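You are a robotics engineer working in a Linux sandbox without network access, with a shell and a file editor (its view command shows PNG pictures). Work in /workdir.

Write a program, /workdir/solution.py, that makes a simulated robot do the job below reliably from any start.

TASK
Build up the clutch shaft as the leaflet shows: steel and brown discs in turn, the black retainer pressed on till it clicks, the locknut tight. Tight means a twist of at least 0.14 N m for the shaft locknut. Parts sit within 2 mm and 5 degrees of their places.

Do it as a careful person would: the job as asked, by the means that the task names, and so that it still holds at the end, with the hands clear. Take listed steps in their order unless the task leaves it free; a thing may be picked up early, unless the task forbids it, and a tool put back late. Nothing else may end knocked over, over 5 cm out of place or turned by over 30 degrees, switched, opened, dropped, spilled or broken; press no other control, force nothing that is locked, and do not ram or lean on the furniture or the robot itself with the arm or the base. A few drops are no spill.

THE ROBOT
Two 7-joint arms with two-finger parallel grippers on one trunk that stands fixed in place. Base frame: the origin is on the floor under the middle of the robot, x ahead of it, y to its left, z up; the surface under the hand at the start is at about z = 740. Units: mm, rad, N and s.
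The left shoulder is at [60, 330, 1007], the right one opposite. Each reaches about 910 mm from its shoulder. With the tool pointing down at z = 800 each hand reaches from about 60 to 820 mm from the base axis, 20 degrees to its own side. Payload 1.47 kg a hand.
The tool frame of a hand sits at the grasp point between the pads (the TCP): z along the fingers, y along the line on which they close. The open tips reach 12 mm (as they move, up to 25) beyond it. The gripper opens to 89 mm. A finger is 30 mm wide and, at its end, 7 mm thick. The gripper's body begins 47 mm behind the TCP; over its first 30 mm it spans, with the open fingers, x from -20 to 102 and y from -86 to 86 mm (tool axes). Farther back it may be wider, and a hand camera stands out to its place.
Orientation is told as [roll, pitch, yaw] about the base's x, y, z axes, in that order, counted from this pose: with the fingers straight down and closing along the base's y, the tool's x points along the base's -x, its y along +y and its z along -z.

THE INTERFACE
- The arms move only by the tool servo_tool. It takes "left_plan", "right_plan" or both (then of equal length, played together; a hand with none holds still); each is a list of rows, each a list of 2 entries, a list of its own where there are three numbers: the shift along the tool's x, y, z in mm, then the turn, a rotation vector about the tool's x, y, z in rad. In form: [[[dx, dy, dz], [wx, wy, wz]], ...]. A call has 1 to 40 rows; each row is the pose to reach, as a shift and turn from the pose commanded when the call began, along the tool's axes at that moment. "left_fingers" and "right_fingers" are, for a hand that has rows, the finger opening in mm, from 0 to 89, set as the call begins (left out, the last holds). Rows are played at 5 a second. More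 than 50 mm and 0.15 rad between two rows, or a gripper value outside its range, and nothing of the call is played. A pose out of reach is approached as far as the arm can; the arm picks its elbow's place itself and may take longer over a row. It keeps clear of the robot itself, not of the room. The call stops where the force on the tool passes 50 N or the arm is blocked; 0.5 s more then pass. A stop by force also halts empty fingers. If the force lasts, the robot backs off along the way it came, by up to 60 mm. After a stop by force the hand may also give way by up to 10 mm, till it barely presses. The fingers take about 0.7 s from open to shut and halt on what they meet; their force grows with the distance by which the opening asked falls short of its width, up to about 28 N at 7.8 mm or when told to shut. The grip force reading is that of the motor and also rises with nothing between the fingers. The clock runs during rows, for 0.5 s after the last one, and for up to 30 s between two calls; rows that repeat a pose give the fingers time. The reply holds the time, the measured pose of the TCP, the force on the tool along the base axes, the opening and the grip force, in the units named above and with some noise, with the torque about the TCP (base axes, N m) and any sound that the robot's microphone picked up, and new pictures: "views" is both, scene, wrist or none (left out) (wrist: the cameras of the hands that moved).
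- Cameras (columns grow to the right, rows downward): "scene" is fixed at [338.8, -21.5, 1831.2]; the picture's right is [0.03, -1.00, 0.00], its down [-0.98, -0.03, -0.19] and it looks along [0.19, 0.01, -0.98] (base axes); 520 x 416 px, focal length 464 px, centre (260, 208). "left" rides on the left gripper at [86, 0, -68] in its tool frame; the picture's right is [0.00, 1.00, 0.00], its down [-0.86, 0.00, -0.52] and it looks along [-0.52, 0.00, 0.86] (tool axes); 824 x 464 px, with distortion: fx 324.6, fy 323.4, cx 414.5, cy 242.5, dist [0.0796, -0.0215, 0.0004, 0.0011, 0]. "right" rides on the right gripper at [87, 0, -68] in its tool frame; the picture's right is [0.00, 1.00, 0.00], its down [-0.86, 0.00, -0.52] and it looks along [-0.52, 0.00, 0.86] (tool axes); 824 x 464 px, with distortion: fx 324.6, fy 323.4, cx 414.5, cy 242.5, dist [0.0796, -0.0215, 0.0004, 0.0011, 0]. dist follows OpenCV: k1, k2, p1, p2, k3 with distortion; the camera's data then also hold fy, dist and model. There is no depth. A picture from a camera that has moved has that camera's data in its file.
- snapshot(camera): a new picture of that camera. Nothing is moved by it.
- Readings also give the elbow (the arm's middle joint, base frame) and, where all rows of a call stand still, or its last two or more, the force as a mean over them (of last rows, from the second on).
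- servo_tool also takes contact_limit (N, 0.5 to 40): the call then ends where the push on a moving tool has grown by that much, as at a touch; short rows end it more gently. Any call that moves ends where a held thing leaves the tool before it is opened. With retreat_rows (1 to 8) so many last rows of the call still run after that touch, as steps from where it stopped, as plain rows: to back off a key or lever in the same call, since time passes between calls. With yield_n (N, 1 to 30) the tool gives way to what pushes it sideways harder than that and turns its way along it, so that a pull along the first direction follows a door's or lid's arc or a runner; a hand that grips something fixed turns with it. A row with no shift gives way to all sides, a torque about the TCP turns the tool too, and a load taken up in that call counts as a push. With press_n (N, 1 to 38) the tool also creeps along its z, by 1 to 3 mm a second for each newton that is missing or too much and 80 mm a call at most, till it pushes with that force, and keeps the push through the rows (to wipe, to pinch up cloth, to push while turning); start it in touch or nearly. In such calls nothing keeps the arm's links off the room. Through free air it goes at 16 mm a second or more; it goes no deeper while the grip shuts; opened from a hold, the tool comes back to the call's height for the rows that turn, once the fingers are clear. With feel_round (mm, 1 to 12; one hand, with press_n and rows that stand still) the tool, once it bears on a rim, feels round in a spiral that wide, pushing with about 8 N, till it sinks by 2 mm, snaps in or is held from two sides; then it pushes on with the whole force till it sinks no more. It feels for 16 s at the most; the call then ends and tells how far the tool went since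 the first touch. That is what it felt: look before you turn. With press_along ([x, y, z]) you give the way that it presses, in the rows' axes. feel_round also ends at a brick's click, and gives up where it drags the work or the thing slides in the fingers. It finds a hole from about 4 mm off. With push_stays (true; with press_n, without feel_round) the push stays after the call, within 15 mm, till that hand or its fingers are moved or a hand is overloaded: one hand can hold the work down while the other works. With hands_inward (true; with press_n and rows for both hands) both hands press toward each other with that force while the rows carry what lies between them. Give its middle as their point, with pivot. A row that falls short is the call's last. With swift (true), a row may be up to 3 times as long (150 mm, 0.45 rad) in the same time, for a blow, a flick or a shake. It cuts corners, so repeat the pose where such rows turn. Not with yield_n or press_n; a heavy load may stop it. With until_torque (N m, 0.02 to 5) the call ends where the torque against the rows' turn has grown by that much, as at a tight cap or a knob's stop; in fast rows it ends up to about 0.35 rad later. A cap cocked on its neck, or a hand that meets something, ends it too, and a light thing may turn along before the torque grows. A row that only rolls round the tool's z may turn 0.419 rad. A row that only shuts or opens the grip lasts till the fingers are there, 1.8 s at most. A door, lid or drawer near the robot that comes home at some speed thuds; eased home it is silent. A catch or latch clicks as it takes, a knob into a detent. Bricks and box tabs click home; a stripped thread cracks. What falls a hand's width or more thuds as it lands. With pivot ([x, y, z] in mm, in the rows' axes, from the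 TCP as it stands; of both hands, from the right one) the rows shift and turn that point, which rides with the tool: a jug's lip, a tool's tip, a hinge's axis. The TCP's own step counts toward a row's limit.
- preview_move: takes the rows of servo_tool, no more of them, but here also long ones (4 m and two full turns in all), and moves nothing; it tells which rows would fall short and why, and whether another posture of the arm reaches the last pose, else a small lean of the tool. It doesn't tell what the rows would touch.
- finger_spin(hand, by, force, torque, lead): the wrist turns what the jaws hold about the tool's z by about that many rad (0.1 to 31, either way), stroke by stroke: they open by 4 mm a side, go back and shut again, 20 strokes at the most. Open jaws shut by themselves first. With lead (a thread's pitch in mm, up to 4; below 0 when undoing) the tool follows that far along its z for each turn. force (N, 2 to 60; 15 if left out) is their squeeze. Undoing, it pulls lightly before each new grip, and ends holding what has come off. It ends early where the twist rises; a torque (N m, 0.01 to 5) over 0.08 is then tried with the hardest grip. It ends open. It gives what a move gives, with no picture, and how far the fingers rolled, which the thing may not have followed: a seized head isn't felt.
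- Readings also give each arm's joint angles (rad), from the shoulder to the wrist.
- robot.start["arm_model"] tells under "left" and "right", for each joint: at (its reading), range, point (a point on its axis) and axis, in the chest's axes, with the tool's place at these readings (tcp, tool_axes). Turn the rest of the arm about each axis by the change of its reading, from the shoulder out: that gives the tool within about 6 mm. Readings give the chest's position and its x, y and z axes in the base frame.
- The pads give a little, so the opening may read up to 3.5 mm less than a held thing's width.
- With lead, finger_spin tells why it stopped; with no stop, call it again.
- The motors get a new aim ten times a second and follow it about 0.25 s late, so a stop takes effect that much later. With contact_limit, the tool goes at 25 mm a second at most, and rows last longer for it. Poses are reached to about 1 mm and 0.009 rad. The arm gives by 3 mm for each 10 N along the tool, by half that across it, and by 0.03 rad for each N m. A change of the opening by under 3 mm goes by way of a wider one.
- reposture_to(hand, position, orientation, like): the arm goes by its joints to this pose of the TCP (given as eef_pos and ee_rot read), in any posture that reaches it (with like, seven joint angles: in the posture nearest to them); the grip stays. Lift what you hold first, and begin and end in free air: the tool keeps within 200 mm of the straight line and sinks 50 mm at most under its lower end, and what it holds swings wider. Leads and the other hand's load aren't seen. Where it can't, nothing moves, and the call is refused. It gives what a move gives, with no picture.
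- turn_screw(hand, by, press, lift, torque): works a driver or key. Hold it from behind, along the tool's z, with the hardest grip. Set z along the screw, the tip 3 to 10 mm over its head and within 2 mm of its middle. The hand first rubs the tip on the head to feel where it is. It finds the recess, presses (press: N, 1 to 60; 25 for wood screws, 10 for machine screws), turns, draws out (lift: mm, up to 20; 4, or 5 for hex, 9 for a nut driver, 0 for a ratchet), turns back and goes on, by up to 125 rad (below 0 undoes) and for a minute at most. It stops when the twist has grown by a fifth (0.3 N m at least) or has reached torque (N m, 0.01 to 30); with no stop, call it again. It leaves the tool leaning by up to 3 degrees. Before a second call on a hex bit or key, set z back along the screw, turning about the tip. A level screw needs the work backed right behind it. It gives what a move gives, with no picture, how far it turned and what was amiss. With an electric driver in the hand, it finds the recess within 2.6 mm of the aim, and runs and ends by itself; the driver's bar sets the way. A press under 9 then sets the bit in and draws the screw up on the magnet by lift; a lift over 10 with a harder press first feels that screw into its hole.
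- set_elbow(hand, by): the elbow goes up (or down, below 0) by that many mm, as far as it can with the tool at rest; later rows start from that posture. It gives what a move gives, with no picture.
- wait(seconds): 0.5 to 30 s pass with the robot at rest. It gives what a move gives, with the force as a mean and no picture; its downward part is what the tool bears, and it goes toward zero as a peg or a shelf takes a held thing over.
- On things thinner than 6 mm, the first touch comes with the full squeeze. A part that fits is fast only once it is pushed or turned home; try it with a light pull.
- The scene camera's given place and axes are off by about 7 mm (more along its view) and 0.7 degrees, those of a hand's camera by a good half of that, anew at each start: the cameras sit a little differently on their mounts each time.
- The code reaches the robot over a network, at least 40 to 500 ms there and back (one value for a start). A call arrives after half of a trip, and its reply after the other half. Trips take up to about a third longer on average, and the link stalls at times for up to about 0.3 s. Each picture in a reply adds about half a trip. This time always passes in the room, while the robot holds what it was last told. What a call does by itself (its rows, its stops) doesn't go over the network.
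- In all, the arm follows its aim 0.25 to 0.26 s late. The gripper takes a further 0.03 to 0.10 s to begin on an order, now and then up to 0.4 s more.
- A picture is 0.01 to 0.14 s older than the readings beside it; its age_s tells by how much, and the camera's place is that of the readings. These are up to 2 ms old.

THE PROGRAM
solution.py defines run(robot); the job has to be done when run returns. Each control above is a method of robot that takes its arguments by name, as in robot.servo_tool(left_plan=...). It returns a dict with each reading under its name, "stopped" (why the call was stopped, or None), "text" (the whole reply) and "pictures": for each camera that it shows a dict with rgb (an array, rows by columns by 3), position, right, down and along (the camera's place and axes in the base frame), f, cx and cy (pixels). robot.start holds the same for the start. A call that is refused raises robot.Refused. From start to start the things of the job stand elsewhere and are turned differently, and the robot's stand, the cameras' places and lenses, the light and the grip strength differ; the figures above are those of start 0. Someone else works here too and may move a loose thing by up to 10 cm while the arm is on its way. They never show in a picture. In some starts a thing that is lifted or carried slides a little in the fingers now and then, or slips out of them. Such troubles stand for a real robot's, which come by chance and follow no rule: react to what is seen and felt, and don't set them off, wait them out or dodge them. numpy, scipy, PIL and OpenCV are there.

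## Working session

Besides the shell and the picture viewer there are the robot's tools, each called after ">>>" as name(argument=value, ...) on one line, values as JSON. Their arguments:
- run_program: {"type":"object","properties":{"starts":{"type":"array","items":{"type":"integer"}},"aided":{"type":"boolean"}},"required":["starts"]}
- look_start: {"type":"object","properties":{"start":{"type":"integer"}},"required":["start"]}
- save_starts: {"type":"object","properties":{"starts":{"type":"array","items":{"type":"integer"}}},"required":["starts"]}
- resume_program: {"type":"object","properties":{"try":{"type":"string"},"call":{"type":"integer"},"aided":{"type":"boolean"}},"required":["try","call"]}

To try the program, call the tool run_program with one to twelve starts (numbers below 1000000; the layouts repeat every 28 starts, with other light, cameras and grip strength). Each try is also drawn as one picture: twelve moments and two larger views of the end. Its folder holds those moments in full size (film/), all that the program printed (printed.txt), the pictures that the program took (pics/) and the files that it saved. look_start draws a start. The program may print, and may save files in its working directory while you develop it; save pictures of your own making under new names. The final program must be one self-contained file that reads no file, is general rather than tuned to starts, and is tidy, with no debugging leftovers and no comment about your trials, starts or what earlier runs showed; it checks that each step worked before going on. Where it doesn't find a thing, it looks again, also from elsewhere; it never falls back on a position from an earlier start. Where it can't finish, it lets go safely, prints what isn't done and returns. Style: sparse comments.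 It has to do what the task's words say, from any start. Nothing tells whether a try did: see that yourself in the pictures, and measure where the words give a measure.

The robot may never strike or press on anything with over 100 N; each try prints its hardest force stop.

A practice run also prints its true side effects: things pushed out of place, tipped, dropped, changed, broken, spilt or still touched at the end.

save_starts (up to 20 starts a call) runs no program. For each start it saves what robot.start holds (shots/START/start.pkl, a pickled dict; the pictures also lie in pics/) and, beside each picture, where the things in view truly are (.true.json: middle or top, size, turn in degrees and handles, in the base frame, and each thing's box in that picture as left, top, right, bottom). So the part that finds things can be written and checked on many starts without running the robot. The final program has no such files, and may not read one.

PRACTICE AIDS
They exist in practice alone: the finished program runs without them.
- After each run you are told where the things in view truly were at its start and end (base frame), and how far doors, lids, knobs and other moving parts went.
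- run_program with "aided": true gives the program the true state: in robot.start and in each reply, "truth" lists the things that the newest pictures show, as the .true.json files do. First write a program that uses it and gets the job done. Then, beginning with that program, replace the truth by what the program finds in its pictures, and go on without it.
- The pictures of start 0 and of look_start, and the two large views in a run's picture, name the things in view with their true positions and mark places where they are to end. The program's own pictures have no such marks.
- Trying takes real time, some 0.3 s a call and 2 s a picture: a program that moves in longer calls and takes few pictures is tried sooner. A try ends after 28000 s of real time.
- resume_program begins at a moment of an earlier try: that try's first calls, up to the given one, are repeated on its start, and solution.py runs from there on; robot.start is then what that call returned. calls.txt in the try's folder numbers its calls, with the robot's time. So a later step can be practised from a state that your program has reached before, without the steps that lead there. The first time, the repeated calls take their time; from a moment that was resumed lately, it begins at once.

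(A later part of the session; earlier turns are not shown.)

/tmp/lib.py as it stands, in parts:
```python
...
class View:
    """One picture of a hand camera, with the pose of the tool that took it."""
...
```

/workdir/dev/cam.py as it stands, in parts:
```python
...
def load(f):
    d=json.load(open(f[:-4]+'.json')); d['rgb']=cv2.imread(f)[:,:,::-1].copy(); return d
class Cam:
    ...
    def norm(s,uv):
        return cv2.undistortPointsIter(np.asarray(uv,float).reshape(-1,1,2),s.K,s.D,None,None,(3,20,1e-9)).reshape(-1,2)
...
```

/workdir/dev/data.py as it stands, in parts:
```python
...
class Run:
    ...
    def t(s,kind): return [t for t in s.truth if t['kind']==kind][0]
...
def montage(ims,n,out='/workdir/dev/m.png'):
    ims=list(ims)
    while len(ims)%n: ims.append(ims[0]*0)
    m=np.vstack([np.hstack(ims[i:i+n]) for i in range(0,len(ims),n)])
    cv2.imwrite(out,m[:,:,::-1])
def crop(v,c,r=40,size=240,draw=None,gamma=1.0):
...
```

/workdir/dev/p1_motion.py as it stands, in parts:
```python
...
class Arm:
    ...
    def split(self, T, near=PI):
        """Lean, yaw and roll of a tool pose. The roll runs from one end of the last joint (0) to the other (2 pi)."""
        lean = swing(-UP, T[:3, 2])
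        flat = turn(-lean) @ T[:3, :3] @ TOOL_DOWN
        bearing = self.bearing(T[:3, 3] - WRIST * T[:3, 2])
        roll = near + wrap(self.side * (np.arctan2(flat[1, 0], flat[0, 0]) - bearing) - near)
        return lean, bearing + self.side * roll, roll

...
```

```bash
cd /workdir; grep -B14 -A22 "MISHAP the brown disc slipped" runs/015_start3/log.txt | cut -c1-230
```

```text
      #220 418s r servo [737.5, -262.5, 875.9] [0.002, 0.005, -1.028] F [-0.4, -0.5, 0.3] w 89.1 0.0 q [ 0.26  0.88 -0.3   0.25 -2.13] 
      #222 420s r servo [715.8, -273.2, 876.3] [0.0, -0.002, -1.421] F [0.3, 0.5, 0.3] w 89.1 0.1 q [ 0.35  0.78 -0.42  0.31 -1.79] 
      #223 pic 40 right
      #225 423s r servo [731.4, -195.0, 831.2] [0.002, -0.002, -2.202] F [0.3, -0.1, 0.7] w 89.1 0.1 q [ 0.46  0.97 -0.48  0.42 -0.93] 
      #226 pic 41 right
  close brown disc [ 710.8  -224.15  763.81] tilt 1 yaw 30 m 0.67 | err [0.8  0.85 1.81] true tilt 0 dyaw 0.1
  plan right 0.0 True 69.2 [ 0.    0.   -1.    0.    0.   19.97]
      #228 426s r servo [710.0, -226.0, 827.5] [-0.002, 0.002, -2.881] F [-0.1, -0.5, 0.2] w 68.6 0.0 q [ 0.56  0.9  -0.62  0.53 -0.37] 
      #229 pic 42 right
  before brown disc [ 710.5  -224.59  762.52] tilt 0 yaw 30 m 0.67 | err [0.5  0.41 0.52] true tilt 0 dyaw -0.3
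      #230 428s r servo [709.8, -225.0, 805.1] [-0.002, 0.002, -2.88] F [0.5, -0.1, -0.3] w 68.6 0.0 q [ 0.55  0.92 -0.61  0.54 -0.37] 
      #231 430s r servo [710.3, -224.8, 782.5] [-0.002, 0.002, -2.88] F [0.4, 0.3, 0.3] w 68.6 0.1 q [ 0.54  0.96 -0.59  0.55 -0.38] 
      #232 432s r servo [710.4, -225.3, 782.3] [0.005, 0.005, -2.88] F [1.0, -0.7, -1.3] w 53.1 23.7 q [ 0.55  0.95 -0.59  0.55 -0.38] 
      #233 434s r servo [711.1, -225.1, 832.6] [0.005, 0.007, -2.887] F [-0.3, 0.0, -1.6] w 0.0 18.7 q [ 0.57  0.89 -0.64  0.54 -0.36] stopped in row 7 (right hand): the held thing left the tool
MISHAP the brown disc slipped from the fingers
STEP brown disc 1
      #235 437s r servo [593.9, -139.9, 874.8] [0.007, 0.005, -2.801] F [0.1, 0.0, -0.3] w 88.9 0.1 q [ 0.94  0.51 -0.71  0.38 -0.24] 
      #236 pic 43 right
      #238 441s r servo [615.5, -141.1, 857.6] [0.302, -0.002, -1.243] F [-0.3, 0.3, -0.5] w 88.9 0.1 q [ 0.73  0.38 -0.41  0.3  -1.78] 
      #239 pic 44 right
  close brown disc [ 640.45 -124.58  763.96] tilt 1 yaw 30 m 0.68 | err [0.45 0.42 1.96] true tilt 0 dyaw -0.4
  plan right 0.0 True 69.2 [ 0.    0.   -1.    0.    0.   19.97]
      #241 445s r servo [641.3, -124.7, 826.6] [0.005, -0.007, -1.569] F [-0.1, -0.1, 0.0] w 68.7 0.1 q [ 0.68  0.69 -0.43  0.32 -1.42] 
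      #242 pic 45 right
  before brown disc [ 640.59 -124.64  762.53] tilt 0 yaw 30 m 0.63 | err [0.59 0.36 0.53] true tilt 0 dyaw 0.0
      #243 446s r servo [641.4, -125.6, 803.8] [0.005, -0.005, -1.578] F [0.3, -0.8, -0.1] w 68.7 0.0 q [ 0.69  0.73 -0.45  0.36 -1.44] 
      #244 449s r servo [642.7, -124.5, 782.5] [0.005, -0.005, -1.578] F [-0.2, -0.4, -0.9] w 68.7 0.1 q [ 0.68  0.76 -0.43  0.37 -1.44] 
      #245 450s r servo [641.3, -124.3, 782.2] [-0.002, -0.005, -1.571] F [-3.7, -0.1, 1.3] w 55.1 23.9 q [ 0.68  0.77 -0.43  0.37 -1.45] 
      #246 452s r servo [641.9, -124.4, 832.7] [0.002, -0.005, -1.571] F [-0.2, 0.5, 0.7] w 55.1 24.0 q [ 0.68  0.68 -0.44  0.32 -1.42] 
      #248 456s r servo [555.0, 82.6, 903.0] [0.005, -0.002, -1.576] F [0.5, 0.7, 0.1] w 55.1 24.1 q [ 0.96  0.69 -0.39  0.26 -1.01] 
      #249 pic 46 right
  in hand 0 [0.55 0.55 0.27 0.2 ] moved [-0.    0.    0.   -0.2   0.45 -0.06] brown disc [555.7   81.85 883.21] tilt 0 yaw 30 m 0.55 | err [ 0.7  -0.15  0.21] true tilt 0 dyaw -0.4
  hover basket [555.59  81.58 811.  ] tilt 0 yaw 0 m 0.47 | err [0.59 1.58 0.  ] true tilt 0 dyaw 0.2
  hover hub [555.26  81.4  808.5 ] tilt 0 yaw 84 m 0.17 | err [-0.74  1.4  -0.5 ] true tilt 0 dyaw -6.0
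      #251 458s r servo [555.3, 82.6, 894.8] [0.007, 0.0, -1.672] F [-0.5, 0.7, -0.7] w 55.1 23.6 q [ 0.97  0.7  -0.4   0.27 -0.92] 
      #252 465s r servo [555.3, 81.5, 843.4] [0.005, -0.002, -1.672] F [0.6, 0.1, 0.1] w 55.1 23.7 q [ 0.98  0.76 -0.41  0.31 -0.95] stopped in row 29 (right hand): touch
   foot 822.3 margin 1.1
```

```bash
cd /workdir; L=runs/015_start0/log.txt; n=$(grep -n "STEP brown" $L | sed -n 2p | cut -d: -f1); tail -n +$n $L | sed -n '12,92p' | cut -c1-215 | sed 's/ q \[[^]]*\]//; s/servo //; s/^ *//'; grep -n "nut" -A3 runs/009_start2/solution.py | tail -20
```

```text
before brown disc [ 709.95 -124.36  762.52] tilt 0 yaw 30 m 0.60 | err [-0.05  0.64  0.52] true tilt 0 dyaw 0.3
#303 551s r [709.5, -124.5, 804.3] [0.003, 0.0, -2.611] F [0.1, 0.7, -0.3] w 68.7 0.0 
#304 553s r [709.8, -124.1, 782.9] [0.003, 0.0, -2.611] F [0.1, -0.2, -0.5] w 68.7 0.0 
#305 555s r [709.7, -124.3, 782.8] [0.005, 0.0, -2.611] F [-0.5, 0.0, -0.2] w 53.0 28.2 
#306 557s r [709.7, -124.0, 832.7] [0.005, 0.0, -2.611] F [0.1, 0.1, -0.5] w 53.0 27.8 
#308 561s r [554.4, -20.8, 903.8] [0.002, -0.002, -2.126] F [-0.8, -0.1, -0.7] w 53.0 27.8 
#309 pic 57 right
in hand 0 [0.5  0.5  0.17 0.5 ] moved [ 0.01  0.01  0.   -0.67  0.38 -0.42] brown disc [554.55 -21.49 883.9 ] tilt 1 yaw 59 m 0.50 | err [ 0.55 -0.49 -0.1 ] true tilt 0 dyaw 0.5
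hover basket [555.03 -20.35 811.  ] tilt 0 yaw -0 m 0.49 | err [ 0.03 -0.35  0.  ] true tilt 0 dyaw -0.2
hover hub [554.79 -20.64 808.5 ] tilt 0 yaw 59 m 0.41 | err [-0.21 -0.64 -0.5 ] true tilt 0 dyaw -0.0
#311 563s r [553.9, -19.5, 895.2] [0.009, 0.004, -2.117] F [-0.1, 0.5, -1.1] w 53.0 28.5 
#312 569s r [555.1, -19.6, 843.7] [0.003, 0.009, -2.119] F [-0.3, 0.0, 0.4] w 53.0 27.6 stopped in row 29 (right hand): touch
foot 822.3 margin 1.0
#313 571s r [555.1, -19.6, 843.7] [0.003, 0.009, -2.119] F [-0.2, -0.3, -0.8] w 62.0 0.1 
#314 572s r [555.1, -19.6, 843.7] [0.003, 0.009, -2.119] F [-0.4, -0.2, -0.1] w 62.0 0.0 
#315 574s r [554.8, -19.5, 908.9] [0.003, 0.011, -2.119] F [-0.4, 0.2, 0.4] w 62.0 0.1 
#317 577s r [516.6, -39.3, 907.4] [0.002, -0.002, 3.138] F [0.3, -0.1, -0.2] w 29.9 0.0 
#318 578s r [516.9, -39.0, 860.9] [0.0, 0.0, 3.138] F [1.3, -0.5, 0.2] w 30.3 0.0 
#319 581s r [516.3, -38.8, 839.2] [0.0, 0.0, 3.14] F [-0.1, -0.3, -0.6] w 30.3 0.0 
#320 584s r [516.3, -43.2, 839.3] [0.0, 0.0, 3.14] F [0.6, 1.7, 0.3] w 30.3 0.6 stopped in row 8 (right hand): touch
#321 585s r [516.8, -41.7, 837.2] [0.0, 0.0, 3.14] F [-1.2, 0.5, 1.3] w 30.3 0.7 stopped in row 4 (right hand): touch
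#322 587s r [516.0, -43.0, 907.0] [0.0, 0.0, 3.14] F [0.4, -0.4, 0.3] w 30.1 0.1 
#323 589s r [594.2, -40.7, 860.7] [0.0, 0.0, 3.138] F [0.0, -0.1, 1.5] w 30.3 0.1 
#324 591s r [593.8, -39.8, 838.6] [0.002, 0.0, 3.138] F [0.3, 1.1, 0.4] w 30.0 0.0 
#325 594s r [593.3, -43.0, 838.6] [0.0, 0.0, 3.138] F [-0.2, -0.3, 0.0] w 30.5 0.5 stopped in row 8 (right hand): touch
#326 596s r [593.6, -42.3, 826.2] [0.0, 0.0, 3.14] F [0.0, 0.3, 1.2] w 29.8 0.2 
#327 598s r [593.7, -42.0, 907.8] [0.002, 0.0, 3.138] F [0.4, 0.5, -0.6] w 29.8 0.1 
heights [ 7.91 -3.11]
top 7.9
#329 602s r [573.4, -59.3, 907.5] [0.0, 0.0, -1.576] F [0.1, -0.7, 0.1] w 29.8 0.1 
#330 604s r [574.4, -58.8, 858.6] [0.0, 0.0, -1.576] F [0.0, -0.4, 0.1] w 29.8 0.1 
#331 606s r [574.1, -59.0, 839.0] [0.002, 0.0, -1.576] F [-0.3, 0.3, 0.0] w 30.3 0.0 
#332 609s r [578.2, -59.0, 838.5] [0.0, 0.0, -1.576] F [-0.6, -0.2, 0.9] w 30.3 0.3 stopped in row 8 (right hand): touch
#333 611s r [578.0, -58.8, 826.4] [0.0, 0.002, -1.576] F [-0.3, 0.3, 1.9] w 30.3 0.0 
#334 613s r [577.4, -59.5, 908.2] [0.002, 0.0, -1.576] F [-0.3, 0.1, -0.8] w 30.3 0.0 
#335 615s r [573.8, 18.1, 859.9] [0.0, 0.0, -1.576] F [0.0, 0.2, 0.4] w 30.3 0.1 
#336 617s r [574.3, 18.1, 838.7] [0.0, 0.0, -1.576] F [-0.7, -0.3, -0.2] w 29.8 0.1 
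#337 620s r [578.4, 18.1, 838.5] [0.0, 0.0, -1.576] F [-0.6, 0.2, 0.3] w 30.4 0.3 stopped in row 8 (right hand): touch
#338 622s r [578.0, 19.8, 830.4] [0.002, 0.002, -1.576] F [-1.5, 0.6, 7.0] w 30.4 0.7 
#339 624s r [576.7, 17.7, 907.6] [0.002, 0.0, -1.576] F [0.5, -0.1, 0.0] w 30.4 0.0 
heights [-2.89  1.12]
top 1.1
STEP steel disc 0
#341 628s r [330.8, -450.9, 1019.1] [0.005, 0.002, -0.996] F [-0.2, 0.1, 0.3] w 30.4 0.1 
#343 631s l [709.0, 134.4, 874.9] [-0.002, -0.001, 1.613] F [-0.9, 0.5, 0.1] w 88.5 0.0 
#344 pic 58 left
#346 634s l [684.4, 57.2, 832.0] [0.002, 0.0, 0.833] F [0.8, -0.4, 0.7] w 88.5 0.1 
#347 pic 59 left
close steel disc [709.62  85.54 762.85] tilt 0 yaw 0 m 0.75 | err [-0.38  0.54  0.85] true tilt 0 dyaw 0.3
plan left 0.07 True 82.4 [ 0.    0.   -1.    0.    0.   16.94]
#349 638s l [710.2, 86.1, 823.9] [0.004, 0.0, 1.576] F [0.0, -0.4, -0.1] w 82.1 0.0 
#350 pic 60 left
before steel disc [709.62  85.52 762.51] tilt 0 yaw 0 m 0.73 | err [-0.38  0.52  0.51] true tilt 0 dyaw 0.3
#351 639s l [710.0, 86.0, 802.1] [0.002, 0.0, 1.574] F [0.1, 0.0, -0.2] w 82.1 0.1 
#352 642s l [710.2, 85.2, 780.3] [0.002, 0.0, 1.574] F [-0.2, 0.0, 0.0] w 82.1 0.1 
#353 644s l [710.1, 85.3, 780.2] [0.002, 0.0, 1.574] F [-0.5, 0.3, -0.4] w 68.0 28.1 
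#354 646s l [709.7, 85.9, 829.1] [0.004, 0.0, 1.574] F [0.7, 0.0, -0.1] w 68.0 28.2 
#356 649s l [554.8, -19.9, 900.5] [0.0, 0.004, 1.567] F [0.6, -0.3, -0.4] w 68.0 27.3 
#357 pic 61 left
in hand 0 [0.7  0.7  0.69 0.25] moved [ 0.    0.01  0.    0.3   0.27 -0.56] steel disc [554.42 -19.97 883.51] tilt 0 yaw -1 m 0.70 | err [-0.58  0.03  0.51] true tilt 0 dyaw -1.3
hover basket [554.67 -21.19 811.  ] tilt 0 yaw 0 m 0.49 | err [-0.33 -1.19  0.  ] true tilt 0 dyaw 0.1
#359 651s l [555.4, -21.2, 892.8] [0.007, 0.005, 1.592] F [-0.6, -0.3, -0.7] w 68.0 27.0 
#360 657s l [556.1, -21.7, 847.1] [0.007, 0.009, 1.59] F [-0.9, 0.1, 0.3] w 68.0 27.9 stopped in row 26 (left hand): touch
foot 828.5 margin 0.9
#361 674s l [559.7, -21.4, 844.0] [0.028, 0.01, 1.579] F [-2.3, 1.5, 6.6] w 68.0 27.7 the left tool went since the first touch: [3.7, 0.2, -2.8]
foot 825.4 margin 0.9
#362 676s l [559.5, -21.5, 896.9] [0.026, 0.01, 1.59] F [0.2, 0.2, 0.3] w 68.0 27.7 
#364 678s l [554.3, -21.4, 898.9] [0.004, 0.002, 1.598] F [-0.7, -0.9, -0.4] w 68.0 28.2 
#365 pic 62 left
in hand 1 [0.4  0.69 0.69 0.19] moved [-0.14  0.    0.01  0.23  0.04 -0.82] steel disc [554.   -21.51 882.56] tilt 8 yaw 1 m 0.69 | err [0.   0.49 0.56] true tilt 8 dyaw -0.3
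hover basket [554.84 -21.19 811.  ] tilt 0 yaw 0 m 0.41 | err [-0.16 -1.19  0.  ] true tilt 0 dyaw 0.1
#367 680s l [555.1, -23.0, 891.0] [0.004, -0.141, 1.592] F [-0.6, -1.2, -0.2] w 68.0 27.8 
#368 686s l [556.0, -23.9, 846.7] [0.0, -0.138, 1.593] F [-0.4, 1.2, 0.2] w 68.0 28.0 stopped in row 25 (left hand): touch
foot 829.0 margin 3.8
#369 703s l [558.2, -28.1, 842.5] [-0.007, -0.14, 1.526] F [1.5, 0.2, 5.1] w 68.0 27.7 the left tool went since the first touch: [2.2, -4.1, -3.7]
foot 824.8 margin 3.8
#370 705s l [557.2, -27.8, 895.2] [0.0, -0.14, 1.525] F [-0.2, 0.1, -0.1] w 68.0 28.0 
#372 709s l [556.9, -20.8, 900.3] [0.011, -0.143, -3.124] F [0.0, -0.3, -0.5] w 68.0 27.9 
#373 pic 63 left
in hand 0 [0.7  0.7  0.1  0.44] moved [-0.02 -0.    0.   -0.17  0.01 -0.17] steel disc [554.58 -21.58 884.2 ] tilt 1 yaw 90 m 0.70 | err [-0.42 -0.58  0.2 ] true tilt 1 dyaw -0.6
hover basket [554.47 -20.07 811.  ] tilt 0 yaw 0 m 0.58 | err [-0.53 -0.07  0.  ] true tilt 0 dyaw 0.1
```

```bash
cd /workdir/dev; cat > sv.py <<'E'
# sv.py RUN centre(x,y,z|B) radius idx...  -> crops
from data import *
d=sys.argv[1]; S=pickle.load(open(f'/workdir/runs/{d}/shots.pkl','rb')); c=np.array(eval(sys.argv[2]),float); r=float(sys.argv[3]); ims=[]
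for i in sys.argv[4:]:
    x=S[int(i)]; p=dict(x['pic']); p['rgb']=cv2.imdecode(p['rgb'],1); v=View(p,0,np.zeros(6))
    im=crop(v,c,r,380,gamma=.7); cv2.putText(im,i,(4,16),0,.6,(255,255,0),2); ims.append(im)
    print(i,[(t['name'].split()[-2:],t['centre'],t.get('yaw'),t.get('tilt')) for t in x['truth'] or [] if 'size' in t and np.linalg.norm((t['centre']-c)[:2])<r])
montage(ims,min(3,len(ims)))
E
python sv.py 015_start2 535,-239,759 24 72 73 74
```

```text
72 [(['shaft', 'locknut'], [535.0, -239.0, 759.0], -114.0, 0)]
73 [(['shaft', 'locknut'], [535.0, -239.0, 759.0], -114.0, 0)]
74 [(['shaft', 'locknut'], [535.0, -239.0, 759.0], -114.0, 0)]
```

```bash
cd /workdir; wc -l dev/*.py; cat dev/build.sh
```

```text
    36 dev/ba.py
    23 dev/base.py
    28 dev/cam.py
    37 dev/collect.py
    58 dev/data.py
    47 dev/dbg.py
    11 dev/edit.py
    63 dev/exp.py
    19 dev/meas.py
    12 dev/mont.py
   255 dev/p1_motion.py
   160 dev/p2_camera.py
   122 dev/p3_shapes.py
   150 dev/p4_fit.py
   199 dev/p5_search.py
   228 dev/p6_plan.py
   568 dev/p7_job.py
     9 dev/pm.py
    13 dev/sh.py
     8 dev/sv.py
     8 dev/t_cal.py
    19 dev/t_cal2.py
     8 dev/t_cal3.py
    14 dev/t_close.py
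     2 dev/t_cloud.py
    26 dev/t_col.py
     8 dev/t_crop.py
    39 dev/t_dims.py
    24 dev/t_find.py
    15 dev/t_finger.py
    15 dev/t_fit0.py
     9 dev/t_fp.py
    21 dev/t_plan.py
    18 dev/t_pv.py
    26 dev/t_pv2.py
    15 dev/t_spots.py
    26 dev/x_slot.py
  2339 total
#!/bin/bash
# build.sh [final]
cd /workdir/dev
if [ "$1" = final ]; then cat p[0-9]_*.py | grep -v '#D$' > ../solution.py; else cat p[0-9]_*.py dbg.py > ../solution.py; fi
python -m py_compile ../solution.py && wc -l ../solution.py; rm -rf ../__pycache__
```

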